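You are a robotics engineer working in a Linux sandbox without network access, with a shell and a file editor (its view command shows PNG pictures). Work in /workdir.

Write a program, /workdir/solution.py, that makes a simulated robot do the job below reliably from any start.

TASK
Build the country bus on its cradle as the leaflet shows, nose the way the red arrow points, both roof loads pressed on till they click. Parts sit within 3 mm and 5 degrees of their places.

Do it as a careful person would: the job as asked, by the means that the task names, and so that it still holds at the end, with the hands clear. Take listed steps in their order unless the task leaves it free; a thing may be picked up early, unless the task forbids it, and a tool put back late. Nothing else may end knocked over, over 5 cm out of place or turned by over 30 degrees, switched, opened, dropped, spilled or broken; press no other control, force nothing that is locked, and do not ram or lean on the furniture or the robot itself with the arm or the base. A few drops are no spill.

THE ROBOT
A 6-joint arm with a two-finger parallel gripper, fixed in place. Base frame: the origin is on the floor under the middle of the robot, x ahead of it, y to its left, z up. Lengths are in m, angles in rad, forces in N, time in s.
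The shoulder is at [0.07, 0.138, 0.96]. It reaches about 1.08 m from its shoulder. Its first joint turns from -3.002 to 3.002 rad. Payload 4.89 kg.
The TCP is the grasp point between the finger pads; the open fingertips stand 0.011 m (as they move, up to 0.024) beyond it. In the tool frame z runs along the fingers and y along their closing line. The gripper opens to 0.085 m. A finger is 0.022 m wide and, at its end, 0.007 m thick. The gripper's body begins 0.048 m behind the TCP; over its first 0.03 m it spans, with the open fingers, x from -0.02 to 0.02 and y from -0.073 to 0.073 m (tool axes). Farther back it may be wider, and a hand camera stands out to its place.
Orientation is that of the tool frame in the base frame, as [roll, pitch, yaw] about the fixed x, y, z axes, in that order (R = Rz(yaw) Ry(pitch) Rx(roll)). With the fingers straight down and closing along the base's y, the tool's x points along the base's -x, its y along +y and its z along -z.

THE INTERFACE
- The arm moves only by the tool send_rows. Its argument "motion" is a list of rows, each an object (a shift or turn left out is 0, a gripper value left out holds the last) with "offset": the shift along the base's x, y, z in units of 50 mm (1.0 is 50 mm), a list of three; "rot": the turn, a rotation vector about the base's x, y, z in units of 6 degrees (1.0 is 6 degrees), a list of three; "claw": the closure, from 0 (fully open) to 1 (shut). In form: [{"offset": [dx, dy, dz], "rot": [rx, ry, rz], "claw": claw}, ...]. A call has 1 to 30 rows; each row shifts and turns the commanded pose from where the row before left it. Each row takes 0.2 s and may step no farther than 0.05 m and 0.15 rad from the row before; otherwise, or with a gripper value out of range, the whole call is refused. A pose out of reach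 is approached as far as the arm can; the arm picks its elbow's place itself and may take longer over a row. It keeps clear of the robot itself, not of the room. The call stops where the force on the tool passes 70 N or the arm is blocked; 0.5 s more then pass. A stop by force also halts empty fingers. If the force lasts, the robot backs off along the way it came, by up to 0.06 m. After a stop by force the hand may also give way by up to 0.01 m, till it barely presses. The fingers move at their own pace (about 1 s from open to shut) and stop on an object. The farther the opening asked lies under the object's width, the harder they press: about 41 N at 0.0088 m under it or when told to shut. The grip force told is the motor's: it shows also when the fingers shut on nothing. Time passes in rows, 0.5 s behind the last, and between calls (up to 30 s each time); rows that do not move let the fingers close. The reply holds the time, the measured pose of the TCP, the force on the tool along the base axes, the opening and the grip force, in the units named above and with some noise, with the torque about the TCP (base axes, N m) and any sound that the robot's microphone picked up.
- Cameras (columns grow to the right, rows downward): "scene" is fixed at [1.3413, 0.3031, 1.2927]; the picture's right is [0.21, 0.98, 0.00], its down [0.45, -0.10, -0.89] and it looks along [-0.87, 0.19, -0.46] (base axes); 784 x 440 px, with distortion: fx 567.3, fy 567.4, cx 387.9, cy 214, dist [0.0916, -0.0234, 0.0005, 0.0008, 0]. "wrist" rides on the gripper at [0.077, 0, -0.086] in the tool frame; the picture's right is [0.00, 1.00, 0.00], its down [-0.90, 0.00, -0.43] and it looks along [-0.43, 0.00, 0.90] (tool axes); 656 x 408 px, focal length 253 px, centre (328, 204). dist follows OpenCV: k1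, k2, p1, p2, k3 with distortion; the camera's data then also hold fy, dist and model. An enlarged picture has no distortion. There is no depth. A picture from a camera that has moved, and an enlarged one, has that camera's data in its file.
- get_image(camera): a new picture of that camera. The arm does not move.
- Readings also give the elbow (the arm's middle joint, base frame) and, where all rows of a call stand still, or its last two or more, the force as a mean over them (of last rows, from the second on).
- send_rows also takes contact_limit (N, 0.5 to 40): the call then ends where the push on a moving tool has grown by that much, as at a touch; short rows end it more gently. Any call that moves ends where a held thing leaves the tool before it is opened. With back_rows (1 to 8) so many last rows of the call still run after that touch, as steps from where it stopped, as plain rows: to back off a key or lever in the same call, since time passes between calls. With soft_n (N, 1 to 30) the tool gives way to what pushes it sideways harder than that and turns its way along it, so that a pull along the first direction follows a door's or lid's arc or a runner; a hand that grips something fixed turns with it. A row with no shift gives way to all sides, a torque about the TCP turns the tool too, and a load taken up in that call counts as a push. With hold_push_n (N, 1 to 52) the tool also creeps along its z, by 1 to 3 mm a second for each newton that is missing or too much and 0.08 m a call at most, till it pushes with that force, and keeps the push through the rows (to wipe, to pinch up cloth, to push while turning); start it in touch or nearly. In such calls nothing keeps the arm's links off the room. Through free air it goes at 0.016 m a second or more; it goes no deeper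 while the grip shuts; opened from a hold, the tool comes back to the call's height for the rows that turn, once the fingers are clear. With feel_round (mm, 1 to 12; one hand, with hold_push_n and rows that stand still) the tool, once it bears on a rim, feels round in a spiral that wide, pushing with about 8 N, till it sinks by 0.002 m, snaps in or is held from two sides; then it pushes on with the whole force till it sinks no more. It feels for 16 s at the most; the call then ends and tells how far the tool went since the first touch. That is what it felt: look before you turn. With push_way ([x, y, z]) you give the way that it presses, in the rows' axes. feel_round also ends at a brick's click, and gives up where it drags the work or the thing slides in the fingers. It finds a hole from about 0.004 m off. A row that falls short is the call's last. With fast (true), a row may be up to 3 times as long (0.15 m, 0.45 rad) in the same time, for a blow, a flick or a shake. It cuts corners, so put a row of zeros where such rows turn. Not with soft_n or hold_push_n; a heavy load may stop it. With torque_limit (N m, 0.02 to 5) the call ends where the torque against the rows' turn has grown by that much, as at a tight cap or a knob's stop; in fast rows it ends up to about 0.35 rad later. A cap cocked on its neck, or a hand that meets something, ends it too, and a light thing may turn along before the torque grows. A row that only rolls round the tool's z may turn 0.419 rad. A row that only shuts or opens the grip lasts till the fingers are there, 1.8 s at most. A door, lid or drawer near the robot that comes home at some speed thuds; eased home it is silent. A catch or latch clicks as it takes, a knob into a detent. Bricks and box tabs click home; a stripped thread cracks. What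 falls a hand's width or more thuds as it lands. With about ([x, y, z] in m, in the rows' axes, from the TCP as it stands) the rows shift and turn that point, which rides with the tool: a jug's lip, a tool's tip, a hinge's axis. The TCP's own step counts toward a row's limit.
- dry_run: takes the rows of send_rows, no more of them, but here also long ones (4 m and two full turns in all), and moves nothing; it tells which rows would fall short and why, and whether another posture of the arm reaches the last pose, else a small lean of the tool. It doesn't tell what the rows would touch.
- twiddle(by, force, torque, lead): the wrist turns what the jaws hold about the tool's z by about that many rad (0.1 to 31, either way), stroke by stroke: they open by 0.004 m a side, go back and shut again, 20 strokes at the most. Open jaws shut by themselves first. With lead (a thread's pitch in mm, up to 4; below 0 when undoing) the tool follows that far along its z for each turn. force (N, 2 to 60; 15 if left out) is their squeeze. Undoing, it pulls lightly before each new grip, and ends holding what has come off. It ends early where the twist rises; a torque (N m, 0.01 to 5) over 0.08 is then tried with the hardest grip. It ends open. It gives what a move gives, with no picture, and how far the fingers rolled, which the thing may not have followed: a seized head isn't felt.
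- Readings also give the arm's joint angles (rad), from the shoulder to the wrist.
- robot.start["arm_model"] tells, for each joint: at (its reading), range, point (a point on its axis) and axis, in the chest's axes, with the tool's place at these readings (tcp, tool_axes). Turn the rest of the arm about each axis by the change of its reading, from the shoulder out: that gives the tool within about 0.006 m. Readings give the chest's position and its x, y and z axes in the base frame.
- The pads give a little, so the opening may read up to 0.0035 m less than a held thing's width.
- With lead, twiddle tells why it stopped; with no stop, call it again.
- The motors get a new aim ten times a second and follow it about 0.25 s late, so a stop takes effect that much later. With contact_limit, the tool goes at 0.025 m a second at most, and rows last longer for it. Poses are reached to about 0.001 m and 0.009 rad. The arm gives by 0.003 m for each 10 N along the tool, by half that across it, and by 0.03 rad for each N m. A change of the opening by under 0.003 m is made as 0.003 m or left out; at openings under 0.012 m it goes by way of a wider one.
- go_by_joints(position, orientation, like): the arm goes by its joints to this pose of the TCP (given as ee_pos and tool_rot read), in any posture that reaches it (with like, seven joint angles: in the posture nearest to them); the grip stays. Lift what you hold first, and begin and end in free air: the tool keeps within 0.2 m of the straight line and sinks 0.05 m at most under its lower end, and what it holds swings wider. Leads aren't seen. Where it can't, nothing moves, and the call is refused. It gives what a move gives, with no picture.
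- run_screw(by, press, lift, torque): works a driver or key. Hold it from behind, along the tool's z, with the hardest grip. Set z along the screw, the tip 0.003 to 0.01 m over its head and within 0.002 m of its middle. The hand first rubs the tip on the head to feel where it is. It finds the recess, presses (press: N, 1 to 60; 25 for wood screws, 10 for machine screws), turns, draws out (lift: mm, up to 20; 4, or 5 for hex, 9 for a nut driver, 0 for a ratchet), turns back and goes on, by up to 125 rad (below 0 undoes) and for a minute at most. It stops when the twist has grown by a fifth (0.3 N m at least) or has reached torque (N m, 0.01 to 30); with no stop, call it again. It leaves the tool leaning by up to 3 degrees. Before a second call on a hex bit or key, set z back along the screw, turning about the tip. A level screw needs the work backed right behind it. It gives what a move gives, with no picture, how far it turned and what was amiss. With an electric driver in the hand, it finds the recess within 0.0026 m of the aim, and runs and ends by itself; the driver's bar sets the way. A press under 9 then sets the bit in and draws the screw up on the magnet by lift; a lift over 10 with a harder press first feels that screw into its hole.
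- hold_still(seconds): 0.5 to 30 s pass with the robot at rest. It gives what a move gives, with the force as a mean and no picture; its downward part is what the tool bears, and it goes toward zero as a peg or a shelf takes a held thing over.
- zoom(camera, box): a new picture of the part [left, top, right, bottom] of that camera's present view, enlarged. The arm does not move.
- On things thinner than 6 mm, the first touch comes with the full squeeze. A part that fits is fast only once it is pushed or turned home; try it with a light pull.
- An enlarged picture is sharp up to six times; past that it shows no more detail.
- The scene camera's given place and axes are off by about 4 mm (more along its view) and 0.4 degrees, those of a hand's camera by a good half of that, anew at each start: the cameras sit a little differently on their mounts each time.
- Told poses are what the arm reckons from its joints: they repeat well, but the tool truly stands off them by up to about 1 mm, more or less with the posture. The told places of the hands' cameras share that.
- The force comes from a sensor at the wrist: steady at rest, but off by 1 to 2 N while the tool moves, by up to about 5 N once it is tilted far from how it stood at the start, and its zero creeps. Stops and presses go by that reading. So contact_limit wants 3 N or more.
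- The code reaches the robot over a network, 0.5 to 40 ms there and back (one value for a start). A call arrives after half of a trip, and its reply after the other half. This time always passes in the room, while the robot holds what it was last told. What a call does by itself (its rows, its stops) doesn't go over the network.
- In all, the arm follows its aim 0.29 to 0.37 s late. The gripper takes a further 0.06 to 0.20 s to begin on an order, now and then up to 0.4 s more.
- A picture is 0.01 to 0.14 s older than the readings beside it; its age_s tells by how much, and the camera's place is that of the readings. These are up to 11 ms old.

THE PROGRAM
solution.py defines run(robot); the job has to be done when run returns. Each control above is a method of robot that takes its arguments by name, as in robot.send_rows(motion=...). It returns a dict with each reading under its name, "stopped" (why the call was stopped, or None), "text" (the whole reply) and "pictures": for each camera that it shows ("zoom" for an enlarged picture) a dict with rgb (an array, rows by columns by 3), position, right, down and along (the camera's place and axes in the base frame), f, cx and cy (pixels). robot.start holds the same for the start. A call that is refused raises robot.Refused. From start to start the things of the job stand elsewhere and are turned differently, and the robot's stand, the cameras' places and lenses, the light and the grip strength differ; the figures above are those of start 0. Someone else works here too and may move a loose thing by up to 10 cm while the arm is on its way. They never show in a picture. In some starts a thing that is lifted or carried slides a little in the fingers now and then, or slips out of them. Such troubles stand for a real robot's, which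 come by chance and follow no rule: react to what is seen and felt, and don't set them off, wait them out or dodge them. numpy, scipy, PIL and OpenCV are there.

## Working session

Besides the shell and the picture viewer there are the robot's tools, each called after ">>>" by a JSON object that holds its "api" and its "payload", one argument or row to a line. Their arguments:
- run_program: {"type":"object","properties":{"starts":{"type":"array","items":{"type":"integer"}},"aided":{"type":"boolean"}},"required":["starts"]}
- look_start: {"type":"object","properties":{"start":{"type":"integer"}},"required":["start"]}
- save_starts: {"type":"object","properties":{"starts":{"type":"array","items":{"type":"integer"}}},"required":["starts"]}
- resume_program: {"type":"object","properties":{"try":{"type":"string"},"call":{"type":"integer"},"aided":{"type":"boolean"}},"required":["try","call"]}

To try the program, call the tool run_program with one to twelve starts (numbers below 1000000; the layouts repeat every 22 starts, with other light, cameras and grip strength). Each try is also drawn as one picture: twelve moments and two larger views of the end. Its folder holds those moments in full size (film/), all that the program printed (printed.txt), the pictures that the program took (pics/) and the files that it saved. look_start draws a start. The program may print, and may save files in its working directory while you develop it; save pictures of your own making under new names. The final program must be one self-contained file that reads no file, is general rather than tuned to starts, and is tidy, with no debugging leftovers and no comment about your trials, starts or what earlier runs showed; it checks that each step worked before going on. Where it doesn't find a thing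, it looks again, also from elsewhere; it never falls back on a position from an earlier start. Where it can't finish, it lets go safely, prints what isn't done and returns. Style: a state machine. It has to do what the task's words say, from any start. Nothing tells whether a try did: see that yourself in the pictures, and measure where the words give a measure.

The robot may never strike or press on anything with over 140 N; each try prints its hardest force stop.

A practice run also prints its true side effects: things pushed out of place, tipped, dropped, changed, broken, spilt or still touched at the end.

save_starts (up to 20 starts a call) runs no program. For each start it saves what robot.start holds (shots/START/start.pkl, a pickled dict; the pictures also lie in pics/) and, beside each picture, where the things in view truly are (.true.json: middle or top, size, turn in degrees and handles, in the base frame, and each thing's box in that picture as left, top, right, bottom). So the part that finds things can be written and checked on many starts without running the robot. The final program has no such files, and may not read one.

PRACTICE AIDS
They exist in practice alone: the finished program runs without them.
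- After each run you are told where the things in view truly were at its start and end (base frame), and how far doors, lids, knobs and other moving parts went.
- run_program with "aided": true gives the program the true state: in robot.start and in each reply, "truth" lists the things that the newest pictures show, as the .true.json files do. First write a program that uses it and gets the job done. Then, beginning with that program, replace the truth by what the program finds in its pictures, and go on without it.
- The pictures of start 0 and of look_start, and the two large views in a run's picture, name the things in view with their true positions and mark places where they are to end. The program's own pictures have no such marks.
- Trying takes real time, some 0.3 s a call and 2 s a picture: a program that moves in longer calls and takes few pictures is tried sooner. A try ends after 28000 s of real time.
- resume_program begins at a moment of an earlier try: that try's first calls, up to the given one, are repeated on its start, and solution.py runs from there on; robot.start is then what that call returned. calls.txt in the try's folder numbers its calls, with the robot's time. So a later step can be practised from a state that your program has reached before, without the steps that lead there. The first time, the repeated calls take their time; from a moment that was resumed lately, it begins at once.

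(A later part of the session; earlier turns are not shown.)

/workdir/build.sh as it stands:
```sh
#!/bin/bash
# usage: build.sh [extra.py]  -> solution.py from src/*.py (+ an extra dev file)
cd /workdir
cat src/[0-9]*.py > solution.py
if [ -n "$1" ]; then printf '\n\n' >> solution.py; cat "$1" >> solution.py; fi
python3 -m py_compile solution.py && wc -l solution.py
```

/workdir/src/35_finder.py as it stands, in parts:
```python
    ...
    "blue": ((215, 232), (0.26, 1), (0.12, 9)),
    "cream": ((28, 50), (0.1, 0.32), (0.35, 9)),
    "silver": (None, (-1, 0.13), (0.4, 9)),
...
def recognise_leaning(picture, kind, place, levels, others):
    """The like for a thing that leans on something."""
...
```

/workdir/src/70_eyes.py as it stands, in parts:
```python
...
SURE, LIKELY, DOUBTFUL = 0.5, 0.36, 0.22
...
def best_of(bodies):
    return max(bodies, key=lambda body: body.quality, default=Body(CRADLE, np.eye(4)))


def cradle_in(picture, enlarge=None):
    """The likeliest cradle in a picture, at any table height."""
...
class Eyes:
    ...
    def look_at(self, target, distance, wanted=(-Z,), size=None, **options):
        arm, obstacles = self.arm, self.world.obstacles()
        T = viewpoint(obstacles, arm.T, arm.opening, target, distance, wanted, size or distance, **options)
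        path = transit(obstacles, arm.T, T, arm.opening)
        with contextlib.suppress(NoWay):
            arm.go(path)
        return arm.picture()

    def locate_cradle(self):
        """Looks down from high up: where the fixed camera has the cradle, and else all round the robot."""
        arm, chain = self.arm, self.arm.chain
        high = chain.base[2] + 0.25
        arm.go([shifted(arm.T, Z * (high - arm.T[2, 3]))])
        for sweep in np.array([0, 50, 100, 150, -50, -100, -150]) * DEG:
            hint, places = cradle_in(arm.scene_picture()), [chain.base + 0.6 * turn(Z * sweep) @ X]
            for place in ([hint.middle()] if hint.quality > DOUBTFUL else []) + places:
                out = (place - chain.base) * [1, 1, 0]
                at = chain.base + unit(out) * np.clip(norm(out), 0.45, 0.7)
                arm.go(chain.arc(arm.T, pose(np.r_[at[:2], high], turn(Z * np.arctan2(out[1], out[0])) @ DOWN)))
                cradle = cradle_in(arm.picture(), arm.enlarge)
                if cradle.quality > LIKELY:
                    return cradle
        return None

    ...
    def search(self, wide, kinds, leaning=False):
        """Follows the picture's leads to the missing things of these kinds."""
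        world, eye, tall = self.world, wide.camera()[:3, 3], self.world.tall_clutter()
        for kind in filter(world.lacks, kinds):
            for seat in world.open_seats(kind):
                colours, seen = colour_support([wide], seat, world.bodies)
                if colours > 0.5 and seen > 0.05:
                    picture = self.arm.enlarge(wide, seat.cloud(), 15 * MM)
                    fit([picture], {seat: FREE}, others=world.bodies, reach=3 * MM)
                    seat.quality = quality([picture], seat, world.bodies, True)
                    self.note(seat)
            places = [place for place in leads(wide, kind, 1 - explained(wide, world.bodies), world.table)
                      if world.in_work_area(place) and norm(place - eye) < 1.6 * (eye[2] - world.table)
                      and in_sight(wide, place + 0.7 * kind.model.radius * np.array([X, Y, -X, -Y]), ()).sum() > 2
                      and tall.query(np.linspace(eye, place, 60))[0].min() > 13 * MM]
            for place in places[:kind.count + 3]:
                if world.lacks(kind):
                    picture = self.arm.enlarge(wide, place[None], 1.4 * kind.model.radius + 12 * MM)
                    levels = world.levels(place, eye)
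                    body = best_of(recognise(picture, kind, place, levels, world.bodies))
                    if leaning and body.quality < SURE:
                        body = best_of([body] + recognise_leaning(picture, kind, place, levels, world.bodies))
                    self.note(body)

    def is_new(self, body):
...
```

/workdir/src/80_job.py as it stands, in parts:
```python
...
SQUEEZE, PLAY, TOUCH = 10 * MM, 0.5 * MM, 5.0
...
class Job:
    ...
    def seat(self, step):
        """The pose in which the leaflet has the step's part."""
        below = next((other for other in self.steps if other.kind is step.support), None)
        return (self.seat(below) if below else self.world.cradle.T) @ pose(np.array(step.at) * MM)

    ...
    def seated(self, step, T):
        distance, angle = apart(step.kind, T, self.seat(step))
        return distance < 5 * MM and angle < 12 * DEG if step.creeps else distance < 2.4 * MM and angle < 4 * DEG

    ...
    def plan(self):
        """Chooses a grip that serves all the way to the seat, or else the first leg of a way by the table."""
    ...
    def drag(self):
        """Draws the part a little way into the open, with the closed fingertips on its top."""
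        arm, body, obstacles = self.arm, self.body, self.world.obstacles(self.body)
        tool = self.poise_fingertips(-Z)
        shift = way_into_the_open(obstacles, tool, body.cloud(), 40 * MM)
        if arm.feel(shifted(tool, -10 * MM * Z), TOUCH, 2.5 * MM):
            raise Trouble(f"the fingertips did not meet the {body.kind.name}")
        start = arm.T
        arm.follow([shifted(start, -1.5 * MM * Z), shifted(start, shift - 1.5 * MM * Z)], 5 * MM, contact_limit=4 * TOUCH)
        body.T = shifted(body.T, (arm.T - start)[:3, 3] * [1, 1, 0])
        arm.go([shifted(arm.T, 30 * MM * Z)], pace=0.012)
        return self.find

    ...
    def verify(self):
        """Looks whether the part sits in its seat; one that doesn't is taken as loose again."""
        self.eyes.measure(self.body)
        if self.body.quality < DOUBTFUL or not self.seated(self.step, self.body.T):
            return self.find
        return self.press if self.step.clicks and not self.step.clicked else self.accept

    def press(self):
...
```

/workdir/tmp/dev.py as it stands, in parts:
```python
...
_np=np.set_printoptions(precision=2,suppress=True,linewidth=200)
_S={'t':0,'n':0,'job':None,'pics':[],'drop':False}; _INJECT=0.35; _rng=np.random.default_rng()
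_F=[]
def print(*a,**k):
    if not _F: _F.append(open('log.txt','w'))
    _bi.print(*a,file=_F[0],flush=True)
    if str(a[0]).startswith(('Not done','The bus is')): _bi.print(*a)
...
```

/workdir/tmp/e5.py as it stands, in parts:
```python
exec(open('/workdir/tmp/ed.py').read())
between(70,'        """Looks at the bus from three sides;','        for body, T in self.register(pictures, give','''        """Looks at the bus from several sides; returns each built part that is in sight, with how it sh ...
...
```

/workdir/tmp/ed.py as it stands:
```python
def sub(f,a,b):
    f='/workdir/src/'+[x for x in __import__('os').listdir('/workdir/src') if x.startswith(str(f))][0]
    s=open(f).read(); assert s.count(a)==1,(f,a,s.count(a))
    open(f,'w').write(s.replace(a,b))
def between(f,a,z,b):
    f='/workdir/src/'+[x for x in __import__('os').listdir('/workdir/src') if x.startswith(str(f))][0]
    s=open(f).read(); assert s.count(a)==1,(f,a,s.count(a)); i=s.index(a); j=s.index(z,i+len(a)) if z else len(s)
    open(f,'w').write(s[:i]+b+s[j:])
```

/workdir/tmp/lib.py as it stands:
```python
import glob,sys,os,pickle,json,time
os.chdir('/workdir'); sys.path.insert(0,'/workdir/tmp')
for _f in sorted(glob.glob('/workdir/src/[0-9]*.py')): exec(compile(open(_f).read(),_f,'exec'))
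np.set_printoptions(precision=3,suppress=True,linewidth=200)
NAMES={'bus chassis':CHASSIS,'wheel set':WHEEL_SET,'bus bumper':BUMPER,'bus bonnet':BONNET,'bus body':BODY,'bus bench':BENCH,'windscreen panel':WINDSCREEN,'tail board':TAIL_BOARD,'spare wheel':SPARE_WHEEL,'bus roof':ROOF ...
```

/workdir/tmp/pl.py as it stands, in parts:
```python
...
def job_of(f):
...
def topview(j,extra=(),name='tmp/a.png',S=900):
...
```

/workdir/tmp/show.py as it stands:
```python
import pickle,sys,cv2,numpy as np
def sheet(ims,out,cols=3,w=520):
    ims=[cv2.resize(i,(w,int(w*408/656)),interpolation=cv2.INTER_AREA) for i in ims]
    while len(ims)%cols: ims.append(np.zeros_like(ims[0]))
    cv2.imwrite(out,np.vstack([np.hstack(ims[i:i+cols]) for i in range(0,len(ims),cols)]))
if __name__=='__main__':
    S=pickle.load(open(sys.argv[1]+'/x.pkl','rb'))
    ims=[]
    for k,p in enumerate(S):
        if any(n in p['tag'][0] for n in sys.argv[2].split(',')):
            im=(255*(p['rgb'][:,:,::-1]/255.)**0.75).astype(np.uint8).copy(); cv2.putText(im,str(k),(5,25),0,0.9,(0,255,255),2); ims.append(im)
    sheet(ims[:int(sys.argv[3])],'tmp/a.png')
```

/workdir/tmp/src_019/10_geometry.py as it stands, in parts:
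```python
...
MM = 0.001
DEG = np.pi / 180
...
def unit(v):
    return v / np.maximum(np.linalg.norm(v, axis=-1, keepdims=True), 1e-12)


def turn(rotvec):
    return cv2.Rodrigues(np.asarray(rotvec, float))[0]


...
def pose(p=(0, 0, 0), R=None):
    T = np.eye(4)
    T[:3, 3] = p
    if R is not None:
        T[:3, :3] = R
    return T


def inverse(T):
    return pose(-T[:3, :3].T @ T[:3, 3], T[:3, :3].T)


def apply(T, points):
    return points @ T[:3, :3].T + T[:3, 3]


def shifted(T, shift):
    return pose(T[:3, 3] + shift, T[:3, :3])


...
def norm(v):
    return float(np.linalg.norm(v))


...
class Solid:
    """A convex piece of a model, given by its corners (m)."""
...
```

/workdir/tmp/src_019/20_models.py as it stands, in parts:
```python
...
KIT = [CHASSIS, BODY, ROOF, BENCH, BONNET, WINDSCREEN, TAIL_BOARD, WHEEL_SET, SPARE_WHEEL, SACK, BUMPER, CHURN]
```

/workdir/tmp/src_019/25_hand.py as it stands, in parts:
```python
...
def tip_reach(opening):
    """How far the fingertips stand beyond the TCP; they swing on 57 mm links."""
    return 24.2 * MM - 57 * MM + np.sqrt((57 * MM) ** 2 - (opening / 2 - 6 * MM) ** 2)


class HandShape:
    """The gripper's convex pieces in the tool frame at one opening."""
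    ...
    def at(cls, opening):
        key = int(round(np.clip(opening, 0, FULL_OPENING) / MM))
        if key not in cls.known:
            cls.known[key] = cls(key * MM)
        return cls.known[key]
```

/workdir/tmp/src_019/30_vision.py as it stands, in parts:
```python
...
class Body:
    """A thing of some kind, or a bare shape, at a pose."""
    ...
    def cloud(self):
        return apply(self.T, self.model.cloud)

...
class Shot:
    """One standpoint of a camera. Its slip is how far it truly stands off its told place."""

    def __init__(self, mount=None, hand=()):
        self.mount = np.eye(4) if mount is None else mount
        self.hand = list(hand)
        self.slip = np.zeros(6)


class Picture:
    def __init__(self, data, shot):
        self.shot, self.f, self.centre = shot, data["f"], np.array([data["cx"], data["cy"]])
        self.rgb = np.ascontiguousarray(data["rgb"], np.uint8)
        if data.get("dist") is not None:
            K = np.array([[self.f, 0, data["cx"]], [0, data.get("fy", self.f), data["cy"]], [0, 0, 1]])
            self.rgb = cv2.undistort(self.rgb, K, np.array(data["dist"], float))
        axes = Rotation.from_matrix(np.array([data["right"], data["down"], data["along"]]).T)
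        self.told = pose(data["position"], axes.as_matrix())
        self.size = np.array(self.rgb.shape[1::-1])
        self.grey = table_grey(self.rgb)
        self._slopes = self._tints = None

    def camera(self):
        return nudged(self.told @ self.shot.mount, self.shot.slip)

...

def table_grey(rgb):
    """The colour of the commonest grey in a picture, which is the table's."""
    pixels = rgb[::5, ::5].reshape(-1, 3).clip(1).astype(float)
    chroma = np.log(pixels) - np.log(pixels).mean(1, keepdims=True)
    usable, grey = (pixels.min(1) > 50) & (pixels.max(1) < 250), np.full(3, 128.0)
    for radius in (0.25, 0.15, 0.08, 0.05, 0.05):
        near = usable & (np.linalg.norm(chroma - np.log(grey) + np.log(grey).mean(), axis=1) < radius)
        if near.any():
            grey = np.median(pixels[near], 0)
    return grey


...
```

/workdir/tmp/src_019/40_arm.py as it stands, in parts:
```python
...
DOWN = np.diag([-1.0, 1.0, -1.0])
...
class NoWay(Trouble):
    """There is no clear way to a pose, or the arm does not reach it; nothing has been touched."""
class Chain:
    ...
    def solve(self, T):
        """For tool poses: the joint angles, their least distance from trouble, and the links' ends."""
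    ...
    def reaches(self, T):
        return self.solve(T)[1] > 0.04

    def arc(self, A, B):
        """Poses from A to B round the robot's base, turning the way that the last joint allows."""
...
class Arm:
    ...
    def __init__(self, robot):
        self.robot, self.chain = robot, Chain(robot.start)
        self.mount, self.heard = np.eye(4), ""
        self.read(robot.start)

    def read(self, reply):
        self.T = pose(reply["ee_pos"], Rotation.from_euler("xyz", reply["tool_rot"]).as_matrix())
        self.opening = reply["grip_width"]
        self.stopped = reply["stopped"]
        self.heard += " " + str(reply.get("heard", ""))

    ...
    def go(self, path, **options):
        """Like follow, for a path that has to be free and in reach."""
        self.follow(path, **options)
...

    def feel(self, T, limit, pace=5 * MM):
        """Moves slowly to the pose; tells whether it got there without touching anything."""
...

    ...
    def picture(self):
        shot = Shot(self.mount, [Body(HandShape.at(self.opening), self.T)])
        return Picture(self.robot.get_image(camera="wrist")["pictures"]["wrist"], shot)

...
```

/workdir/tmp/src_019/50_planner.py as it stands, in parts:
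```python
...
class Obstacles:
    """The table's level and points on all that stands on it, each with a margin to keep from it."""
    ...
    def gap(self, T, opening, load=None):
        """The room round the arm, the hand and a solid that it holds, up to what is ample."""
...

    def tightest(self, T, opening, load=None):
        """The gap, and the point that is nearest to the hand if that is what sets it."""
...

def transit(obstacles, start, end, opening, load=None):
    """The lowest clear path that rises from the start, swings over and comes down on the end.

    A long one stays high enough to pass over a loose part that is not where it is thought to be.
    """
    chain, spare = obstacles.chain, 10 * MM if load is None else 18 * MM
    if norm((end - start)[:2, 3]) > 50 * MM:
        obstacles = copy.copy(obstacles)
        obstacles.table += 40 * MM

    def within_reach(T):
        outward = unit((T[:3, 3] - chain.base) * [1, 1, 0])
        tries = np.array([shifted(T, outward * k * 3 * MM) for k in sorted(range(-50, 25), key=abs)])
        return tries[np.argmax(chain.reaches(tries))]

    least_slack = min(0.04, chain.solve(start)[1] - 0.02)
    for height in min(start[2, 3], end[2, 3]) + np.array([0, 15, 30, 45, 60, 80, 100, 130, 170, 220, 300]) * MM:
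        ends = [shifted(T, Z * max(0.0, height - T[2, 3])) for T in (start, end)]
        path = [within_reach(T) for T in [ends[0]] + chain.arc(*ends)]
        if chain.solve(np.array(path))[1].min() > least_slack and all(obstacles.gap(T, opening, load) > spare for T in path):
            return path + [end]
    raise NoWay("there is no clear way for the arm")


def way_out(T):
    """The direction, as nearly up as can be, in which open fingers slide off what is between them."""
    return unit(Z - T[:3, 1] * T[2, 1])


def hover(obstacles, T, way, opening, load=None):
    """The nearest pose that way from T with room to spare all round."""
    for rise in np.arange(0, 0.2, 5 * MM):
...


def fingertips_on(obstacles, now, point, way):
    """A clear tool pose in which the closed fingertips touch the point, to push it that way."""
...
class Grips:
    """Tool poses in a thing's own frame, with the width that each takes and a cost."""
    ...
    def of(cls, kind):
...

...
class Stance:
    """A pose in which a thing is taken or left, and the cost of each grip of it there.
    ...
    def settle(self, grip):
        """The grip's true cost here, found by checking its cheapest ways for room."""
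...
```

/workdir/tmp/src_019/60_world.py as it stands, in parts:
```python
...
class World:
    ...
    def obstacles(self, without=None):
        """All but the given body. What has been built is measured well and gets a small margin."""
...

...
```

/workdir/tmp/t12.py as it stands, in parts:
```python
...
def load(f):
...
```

View /workdir/tmp/a.png

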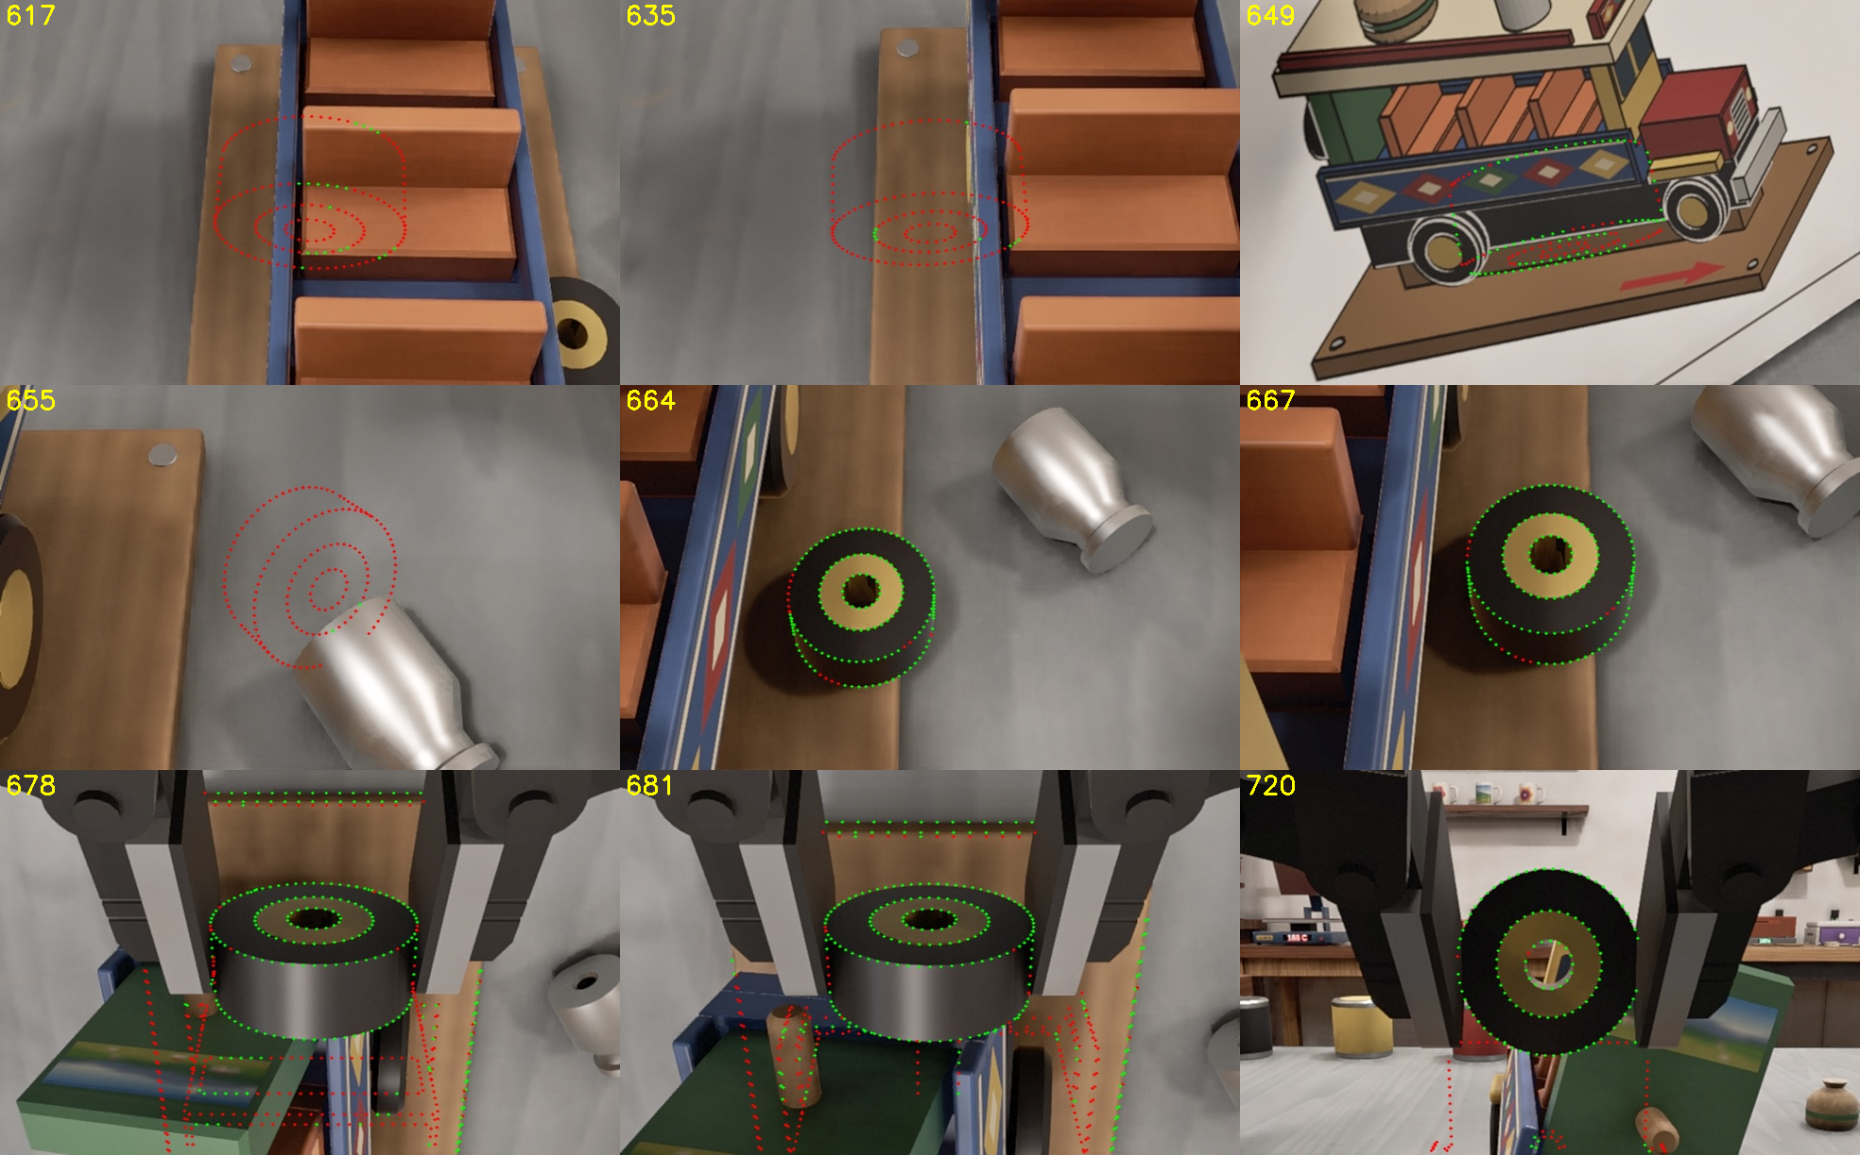

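```bash
cd /workdir && cat > tmp/t30.py <<'EOF'
exec(open('/workdir/tmp/pl.py').read())
j=job_of('runs/020_start131/snap/0667_plan.pkl'); w=j.world; j.plan(); start,g,goal=j.leg
tool,op=start.tool(g); width=start.grips.widths[g]; print(tool[:3,3]*1e3,tool[:3,:3].T,op)
ob=w.obstacles(j.body); ih=inverse(tool)@j.body.T; load=Solid(apply(ih,j.body.model.corners),'')
for r in (0,5,12,20,30,40,50,60,80,100):
    T=shifted(tool,Z*r*MM); a,c=ob.tightest(T,width); b,c2=ob.tightest(T,width,load)
    print(r,round(ob.gap(T,op)*1e3,1),round(a*1e3,1),c,round(b*1e3,1),c2)
T=shifted(tool,12*MM*Z); so=goal.standoff
over=hover(ob,shifted(goal.tool(g)[0],so+6*MM*unit(so)),Z,width,load); P=transit(ob,T,over,width,load)
print([ (p[:3,3]*1e3).round() for p in P[:4]],len(P))
for p in P[:5]: print(ob.gap(p,width,load), j.arm.chain.solve(p)[0])
EOF
OMP_NUM_THREADS=1 python3 tmp/t30.py; ls runs/020_start131/pics | grep png | awk -F_ '$1>715 && $1<760' | tr '\n' ' '; grep -n "" runs/020_start131/calls.txt | head -2; ls runs/020_start131
```

```text
[349.49  729.303 777.217] [[ 0.     0.865 -0.501]
 [ 1.     0.     0.001]
 [ 0.001 -0.501 -0.865]] 0.0458
0 1.7 0.3 [0.368 0.727 0.75 ] -0.9 [0.35  0.727 0.75 ]
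5 2.5 2.1 [0.325 0.704 0.766] 2.1 [0.325 0.704 0.766]
12 2.4 2.4 [0.328 0.704 0.775] 2.4 [0.328 0.704 0.775]
20 2.3 2.5 [0.328 0.704 0.781] 2.5 [0.328 0.704 0.781]
30 2.7 2.6 [0.323 0.703 0.792] 2.6 [0.323 0.703 0.792]
40 2.6 2.1 [0.37  0.704 0.801] 1.1 [0.349 0.704 0.797]
50 2.9 2.1 [0.368 0.704 0.812] 1.1 [0.352 0.704 0.799]
60 2.8 2.1 [0.37  0.704 0.822] 1.1 [0.349 0.704 0.809]
80 7.2 6.5 [0.341 0.698 0.84 ] 2.7 [0.349 0.704 0.827]
100 18.0 16.3 [0.384 0.698 0.849] 7.7 [0.343 0.698 0.843]
[array([340., 704., 959.]), array([338., 709., 959.]), array([338., 716., 959.]), array([336., 721., 959.])] 43
0.02 [1.09  1.155 0.203 0.884 1.805 2.718]
0.02 [1.099 1.139 0.237 0.922 1.819 2.612]
0.02 [1.108 1.154 0.207 0.928 1.832 2.507]
0.02 [1.116 1.139 0.24  0.965 1.846 2.4  ]
0.02 [1.125 1.125 0.27  1.001 1.861 2.294]
716_zoom.png 719_wrist.png 720_zoom.png 727_wrist.png 728_zoom.png 730_wrist.png 731_zoom.png 734_wrist.png 735_zoom.png 737_wrist.png 738_zoom.png 743_wrist.png 744_zoom.png 747_wrist.png 748_zoom.png 756_wrist.png 757_zoom.png 758_zoom.png 1:1 1.7 s send_rows
2:2 1.8 s get_image
calls.txt
film
film.png
log.txt
ov
pics
printed.txt
snap
solution.py
```

```bash
cd /workdir && cat > tmp/t31.py <<'EOF'
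exec(open('/workdir/tmp/pl.py').read())
j=job_of('runs/020_start129/snap/0323_plan.pkl'); w=j.world; b=j.body; ch=j.arm.chain; topview(j)
ob=w.obstacles(b); cloud=b.cloud(); top=cloud[cloud[:,2]>cloud[:,2].max()-.5*MM]
r=np.linalg.norm((top-ch.base)[:,:2],axis=1); print('r',r.min(),r.max(),ch.base)
for p in (top[np.argmin(r)],top.mean(0)):
  ahead=unit((p-ch.base)*[1,1,0])
  for lean in (24,36,48,58,68,76):
    best=[]
    for yaw in range(0,360,15):
        R=turn(np.cross(ahead,Z)*lean*DEG)@turn(Z*(np.arctan2(ahead[1],ahead[0])+yaw*DEG))@DOWN
        T=pose(p-R@Z*tip_reach(0),R); best.append((round(float(ch.solve(T)[1]),2),round(ob.gap(T,0)*1e3,1),yaw))
    print(lean,max(best,key=lambda x:min(x[0]*100,x[1])))
EOF
OMP_NUM_THREADS=1 python3 tmp/t31.py; grep -c "is not where it was" runs/01[5-9]*/log.txt runs/020*/log.txt | tr '\n' ' ' | sed 's/runs.//g; s/.log.txt//g'
```

```text
r 1.099300403709066 1.1309355288272356 [ 0.06 -0.    0.96]
24 (-0.15, np.float64(17.4), 0)
36 (-0.15, np.float64(17.0), 0)
48 (-0.15, np.float64(15.7), 0)
58 (-0.15, np.float64(-9.2), 0)
68 (-0.15, np.float64(-45.5), 0)
76 (-0.15, np.float64(-72.4), 0)
24 (-0.15, np.float64(15.7), 0)
36 (-0.15, np.float64(18.1), 0)
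48 (-0.15, np.float64(15.9), 0)
58 (-0.15, np.float64(-9.2), 0)
68 (-0.15, np.float64(-45.4), 0)
76 (-0.15, np.float64(-72.4), 0)
015_start100:0 015_start101:0 015_start102:2 015_start103:2 016_start104:0 016_start105:2 016_start106:0 016_start107:0 017_start108:0 017_start109:0 017_start110:0 017_start111:2 018_start112:0 018_start113:0 018_start114:2 018_start115:0 018_start116:4 018_start117:0 019_start118:2 019_start119:0 019_start120:0 019_start121:2 019_start122:0 019_start123:0 019_start124:0 019_start125:0 020_start126:0 020_start127:0 020_start128:0 020_start129:2 020_start130:0 020_start131:0 020_start132:0 020_start133:2 
```

View /workdir/tmp/a.png

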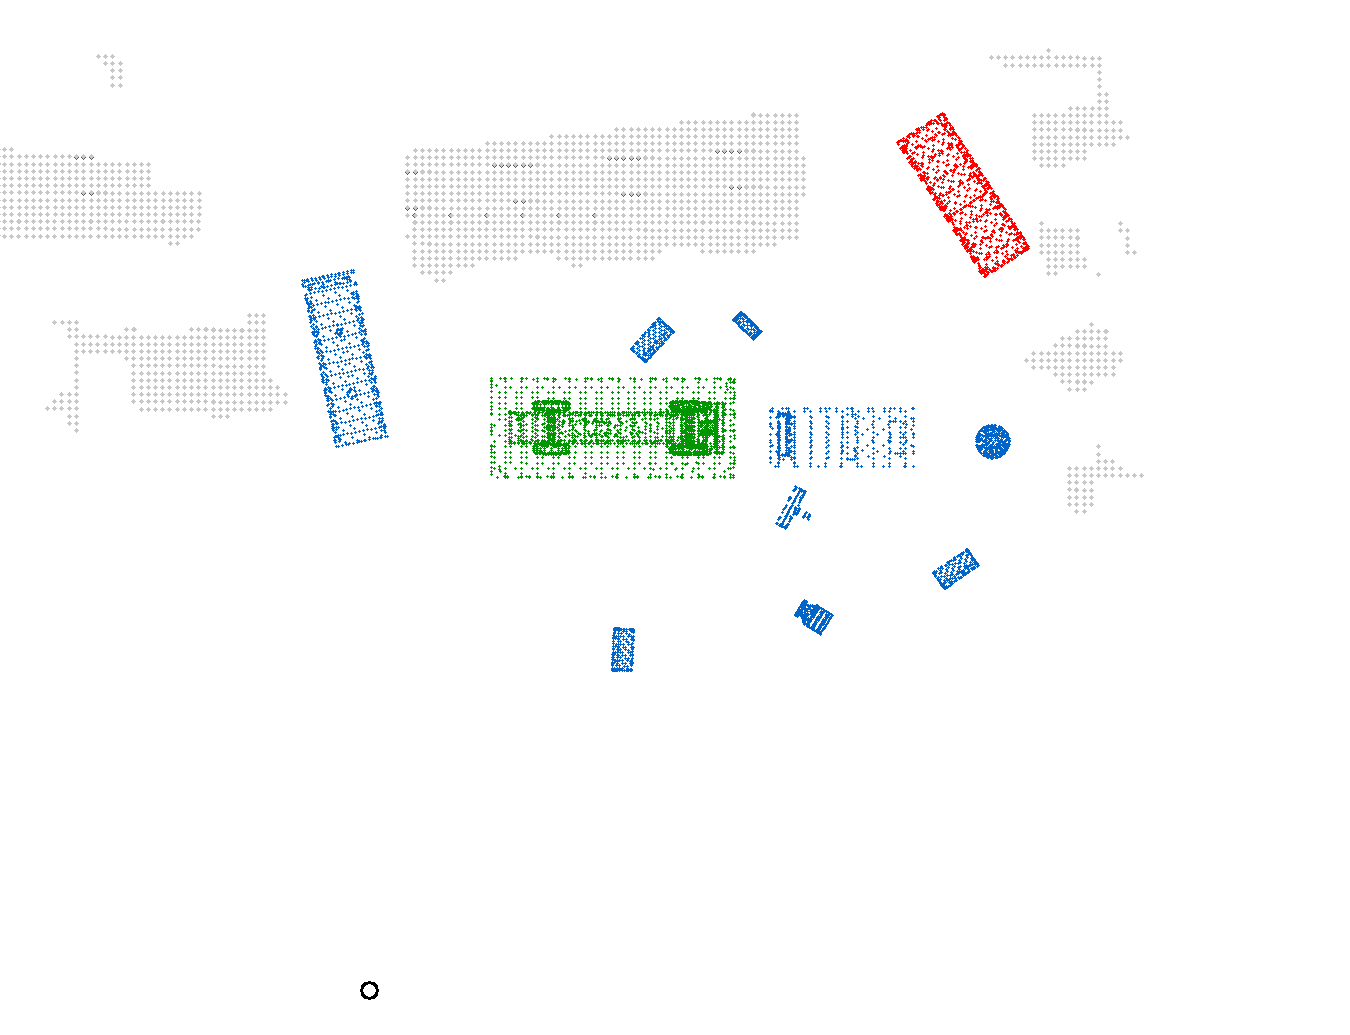

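```bash
cd /workdir && cat > tmp/t32.py <<'EOF'
exec(open('/workdir/tmp/pl.py').read())
j=job_of('runs/020_start129/snap/0323_plan.pkl'); w=j.world; ch=j.arm.chain
ob=Obstacles(ch,w.table,np.array([[5.,5,5]]),np.zeros(1)); out=unit(np.array([.6,.7,0]))
for kind in KIT:
    g=Grips.of(kind); line=''
    for yaw in range(0,180,22):
        lim=0
        for r in np.arange(0.92,1.2,0.01):
            T=pose(np.r_[(ch.base+out*r)[:2],w.table],turn(Z*(np.arctan2(.7,.6)+yaw*DEG)))@kind.rests[0]
            for rest in kind.rests:
                if abs(rest[2,2]-1)<1e-3: T=pose(np.r_[(ch.base+out*r)[:2],w.table],turn(Z*(np.arctan2(.7,.6)+yaw*DEG)))@rest
            s=Stance(g,T,ob); ok=False
            for _ in range(300):
                k=int(np.argmin(s.best+g.costs))
                if np.isinf(s.best[k]+g.costs[k]): break
                if np.isfinite(s.settle(k)+g.costs[k]): ok=True; break
            if not ok: break
            lim=r
        line+=f' {lim:.2f}'
    print(f'{kind.name:12}',line,flush=True)
for r in np.arange(1.03,1.11,0.01):
    try: T=fingertips_on(ob,j.arm.T,np.r_[(ch.base+out*r)[:2],w.table+.03],-Z); print(r,np.arccos(-T[2,2])/DEG)
    except NoWay: print(r,'no')
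EOF
OMP_NUM_THREADS=1 timeout 560 python3 tmp/t32.py
```

```text
chassis       1.11 1.11 1.06 0.99 0.00 0.97 1.04 1.10 1.11
body          1.14 1.14 1.08 1.08 1.06 1.09 1.09 1.12 1.14
roof          1.13 1.13 1.08 0.99 0.00 0.97 1.05 1.12 1.13
bench         1.09 1.08 1.04 1.07 1.08 1.07 1.04 1.05 1.07
bonnet        1.07 1.07 1.04 1.06 1.07 1.07 1.04 1.06 1.06
windscreen    1.09 1.08 1.04 1.07 1.09 1.08 1.05 1.07 1.09
tail board    1.09 1.08 1.04 1.07 1.09 1.08 1.05 1.07 1.09
wheel set     1.07 1.07 1.06 1.09 1.09 1.10 1.07 1.06 1.07
spare wheel   1.07 1.07 1.07 1.07 1.07 1.07 1.07 1.07 1.07
sack          1.07 1.08 1.07 1.08 1.07 1.08 1.07 1.08 1.07
bumper        1.05 1.06 1.03 1.07 1.08 1.09 1.05 1.05 1.06
churn         1.07 1.08 1.07 1.08 1.07 1.08 1.07 1.08 1.07
1.03 36.0
1.04 36.00000000000001
1.05 36.0
1.06 48.0
1.07 48.0
1.08 no
1.09 no
1.1 no
1.11 no
```

```bash
cd /workdir && python3 - <<'EOF'
exec(open('tmp/ed.py').read())
# white balance
sub(30,'''    """One standpoint of a camera. Its slip is how far it truly stands off its told place."""

    def __init__(self, mount=None, hand=()):
        self.mount = np.eye(4) if mount is None else mount
        self.hand = list(hand)
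''','''    """One standpoint of a camera. Its slip is how far it truly stands off its told place.

    Where the camera's colour cast is not given, it is taken from the first picture.
    """

    def __init__(self, mount=None, hand=(), cast=None):
        self.mount = np.eye(4) if mount is None else mount
        self.hand, self.cast = list(hand), cast
''')
sub(30,'''        self.rgb = np.ascontiguousarray(data["rgb"], np.uint8)
''','''        rgb = np.ascontiguousarray(data["rgb"], np.float32)
        if shot.cast is None:
            shot.cast = colour_cast(rgb)
        self.rgb = np.round(rgb / shot.cast).clip(0, 255).astype(np.uint8)
''')
sub(30,'''def table_grey(rgb):''','''def colour_cast(rgb):
    """A camera's gains for red, green and blue, taking the plainest bright surfaces in its picture as grey."""
    smooth = cv2.blur(rgb, (9, 9))
    level = smooth.mean(2)
    roughness = cv2.blur(np.abs(cv2.GaussianBlur(rgb.mean(2), (0, 0), 1.2) - level), (9, 9)) / (level + 1) ** 2
    colours = smooth[roughness <= np.percentile(roughness, 15)] + 1
    return np.median(colours / colours.mean(1, keepdims=True), 0)


def table_grey(rgb):''')
sub(40,'''        self.mount, self.heard = np.eye(4), ""''','''        self.mount, self.cast, self.heard = np.eye(4), None, ""''')
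sub(40,'''[Body(HandShape.at(self.opening), self.T)])''','''[Body(HandShape.at(self.opening), self.T)], self.cast)''')
sub(70,'''                arm.go(chain.arc(arm.T, pose(np.r_[at[:2], high], turn(Z * np.arctan2(out[1], out[0])) @ DOWN)))
                cradle = cradle_in(arm.picture(), arm.enlarge)
                if cradle.quality > LIKELY:
                    return cradle
''','''                with contextlib.suppress(NoWay):
                    arm.go(chain.arc(arm.T, pose(np.r_[at[:2], high], turn(Z * np.arctan2(out[1], out[0])) @ DOWN)))
                picture = arm.picture()
                cradle = cradle_in(picture, arm.enlarge)
                if cradle.quality > LIKELY:
                    arm.cast = picture.shot.cast
                    return cradle
''')
sub(35,'"cream": ((28, 50), (0.1, 0.32), (0.35, 9))','"cream": ((28, 50), (0.1, 0.36), (0.35, 9))')
# leaning sightings are only hunches
sub(70,'''                        body = best_of([body] + recognise_leaning(picture, kind, place, levels, world.bodies))
''','''                        body = best_of([body] + recognise_leaning(picture, kind, place, levels, world.bodies))
                        body.quality = min(body.quality, SURE)
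''')
# transit
between(50,'def transit(','def way_out','''def transit(obstacles, start, end, opening, load=None):
    """The lowest clear path that rises from the start, swings over and comes down on the end.

    A long one stays high enough to pass over a loose part that is not where it is thought to be.
    """
    chain, spare, aloft = obstacles.chain, 10 * MM if load is None else 18 * MM, copy.copy(obstacles)
    if norm((end - start)[:2, 3]) > 50 * MM:
        aloft.table += 40 * MM

    def within_reach(T):
        outward = unit((T[:3, 3] - chain.base) * [1, 1, 0])
        tries = np.array([shifted(T, outward * k * 3 * MM) for k in sorted(range(-50, 25), key=abs)])
        return tries[np.argmax(chain.reaches(tries))]

    def rise(T, height):
        """Poses straight up from T as far as the arm reaches there, and from then on along the edge of its reach."""
        steps = [shifted(T, Z * up) for up in np.linspace(0, max(0.0, height - T[2, 3]), 11)[1:]]
        straight = np.argmin(np.r_[chain.reaches(np.array(steps)), False])
        return [within_reach(step) for step in steps[max(straight - 1, 0):]]

    least_slack = min(0.04, chain.solve(start)[1] - 0.02)
    for height in min(start[2, 3], end[2, 3]) + np.array([0, 15, 30, 45, 60, 80, 100, 130, 170, 220, 300]) * MM:
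        up, down = rise(start, height), rise(end, height)
        over = [up[-1]] + [within_reach(T) for T in chain.arc(up[-1], down[-1])]
        if chain.solve(np.array(over))[1].min() > least_slack and all(aloft.gap(T, opening, load) > spare for T in over) \\
                and all(obstacles.gap(T, opening, load) > 0 for T in up[1:] + down[1:]):
            return up[:-1] + over + down[-2::-1] + [end]
    raise NoWay("there is no clear way for the arm")


''')
sub(80,'''        if self.body.quality < DOUBTFUL or not self.seated(self.step, self.body.T):
            return self.find
''','''        if self.body.quality < DOUBTFUL or not self.seated(self.step, self.body.T):
            self.shaken = True
            return self.find
''')
sub(80,'''    """Looks whether the part sits in its seat; one that doesn't is taken as loose again."""''','''    """Looks whether the part sits in its seat. If not, it is taken as loose again and the bus is looked over."""''')
sub(80,"if arm.feel(shifted(tool, -10 * MM * Z), TOUCH, 2.5 * MM):","if arm.feel(shifted(tool, -25 * MM * Z), TOUCH, 2.5 * MM):")
EOF
OMP_NUM_THREADS=1 python3 tmp/t30.py | tail -6
cat > tmp/t33.py <<'EOF'
exec(open('/workdir/tmp/lib.py').read())
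R={int(r[0]):r for r in np.load('tmp/camstats.npy')}; bad=[]; nq=[]
for s in sorted(map(int,os.listdir('shots'))):
    st=pickle.load(open(f'shots/{s}/start.pkl','rb'))
    p=Picture(st['pictures']['wrist'],Shot()); c=p.shot.cast; g=p.grey
    e=np.log(c[0]/c[2])-R[s][2]
    if abs(e)>0.04 or abs(np.log(g[0]/g[2]))>0.03: print(s,'wrist',c,g,round(e,2))
    p=Picture(st['pictures']['scene'],Shot()); q=cradle_in(p); c=p.shot.cast
    p0=Picture(st['pictures']['scene'],Shot(cast=np.ones(3))); q0=cradle_in(p0); nq.append((q.quality,q0.quality))
    if q.quality<q0.quality-0.1 or abs(np.log(p.grey[0]/p.grey[2]))>0.04: print(s,'scene',c,p.grey,round(q.quality,2),round(q0.quality,2),flush=True)
print((np.array(nq)>DOUBTFUL).mean(0))
EOF
OMP_NUM_THREADS=1 timeout 570 python3 tmp/t33.py
```

```text
[array([349., 729., 840.]), array([348., 727., 857.]), array([347., 724., 874.]), array([346., 721., 891.])] 50
0.001092916762198283 [1.093 1.283 0.249 1.058 1.804 2.721]
0.0026446575309694333 [1.093 1.262 0.249 1.036 1.804 2.721]
0.0017517902229069703 [1.093 1.245 0.241 1.011 1.804 2.72 ]
0.015275135638920016 [1.092 1.231 0.225 0.982 1.804 2.72 ]
0.02 [1.092 1.223 0.198 0.947 1.804 2.72 ]
0 wrist [0.907 1.023 1.071] [125. 123. 121.] 0.0
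2 wrist [0.962 1.011 1.027] [95. 88. 88.] -0.0
4 scene [1.07  0.997 0.935] [140. 144. 147.] 0.57 0.53
6 scene [1.043 0.992 0.97 ] [153. 158. 163.] 0.51 0.5
8 scene [1.039 0.991 0.97 ] [131. 135. 137.] 0.56 0.55
1001 scene [1.078 0.992 0.932] [165. 169. 172.] 0.47 0.46
1011 wrist [1.185 0.98  0.835] [95. 92. 87.] -0.0
1024 scene [1.085 1.006 0.91 ] [130. 134. 137.] 0.25 0.27
1025 wrist [1.035 1.023 0.942] [113. 111. 108.] -0.0
1028 scene [1.068 0.989 0.943] [126. 131. 135.] 0.63 0.63
1035 scene [1.039 1.004 0.958] [141. 146. 151.] 0.52 0.52
1036 scene [1.044 0.997 0.959] [143. 147. 150.] 0.62 0.64
```

```bash
cd /workdir && sed -i 's/_INJECT=0.35/_INJECT=0.15/' tmp/dev.py && ./build.sh tmp/dev.py
```

```text
2655 solution.py
```

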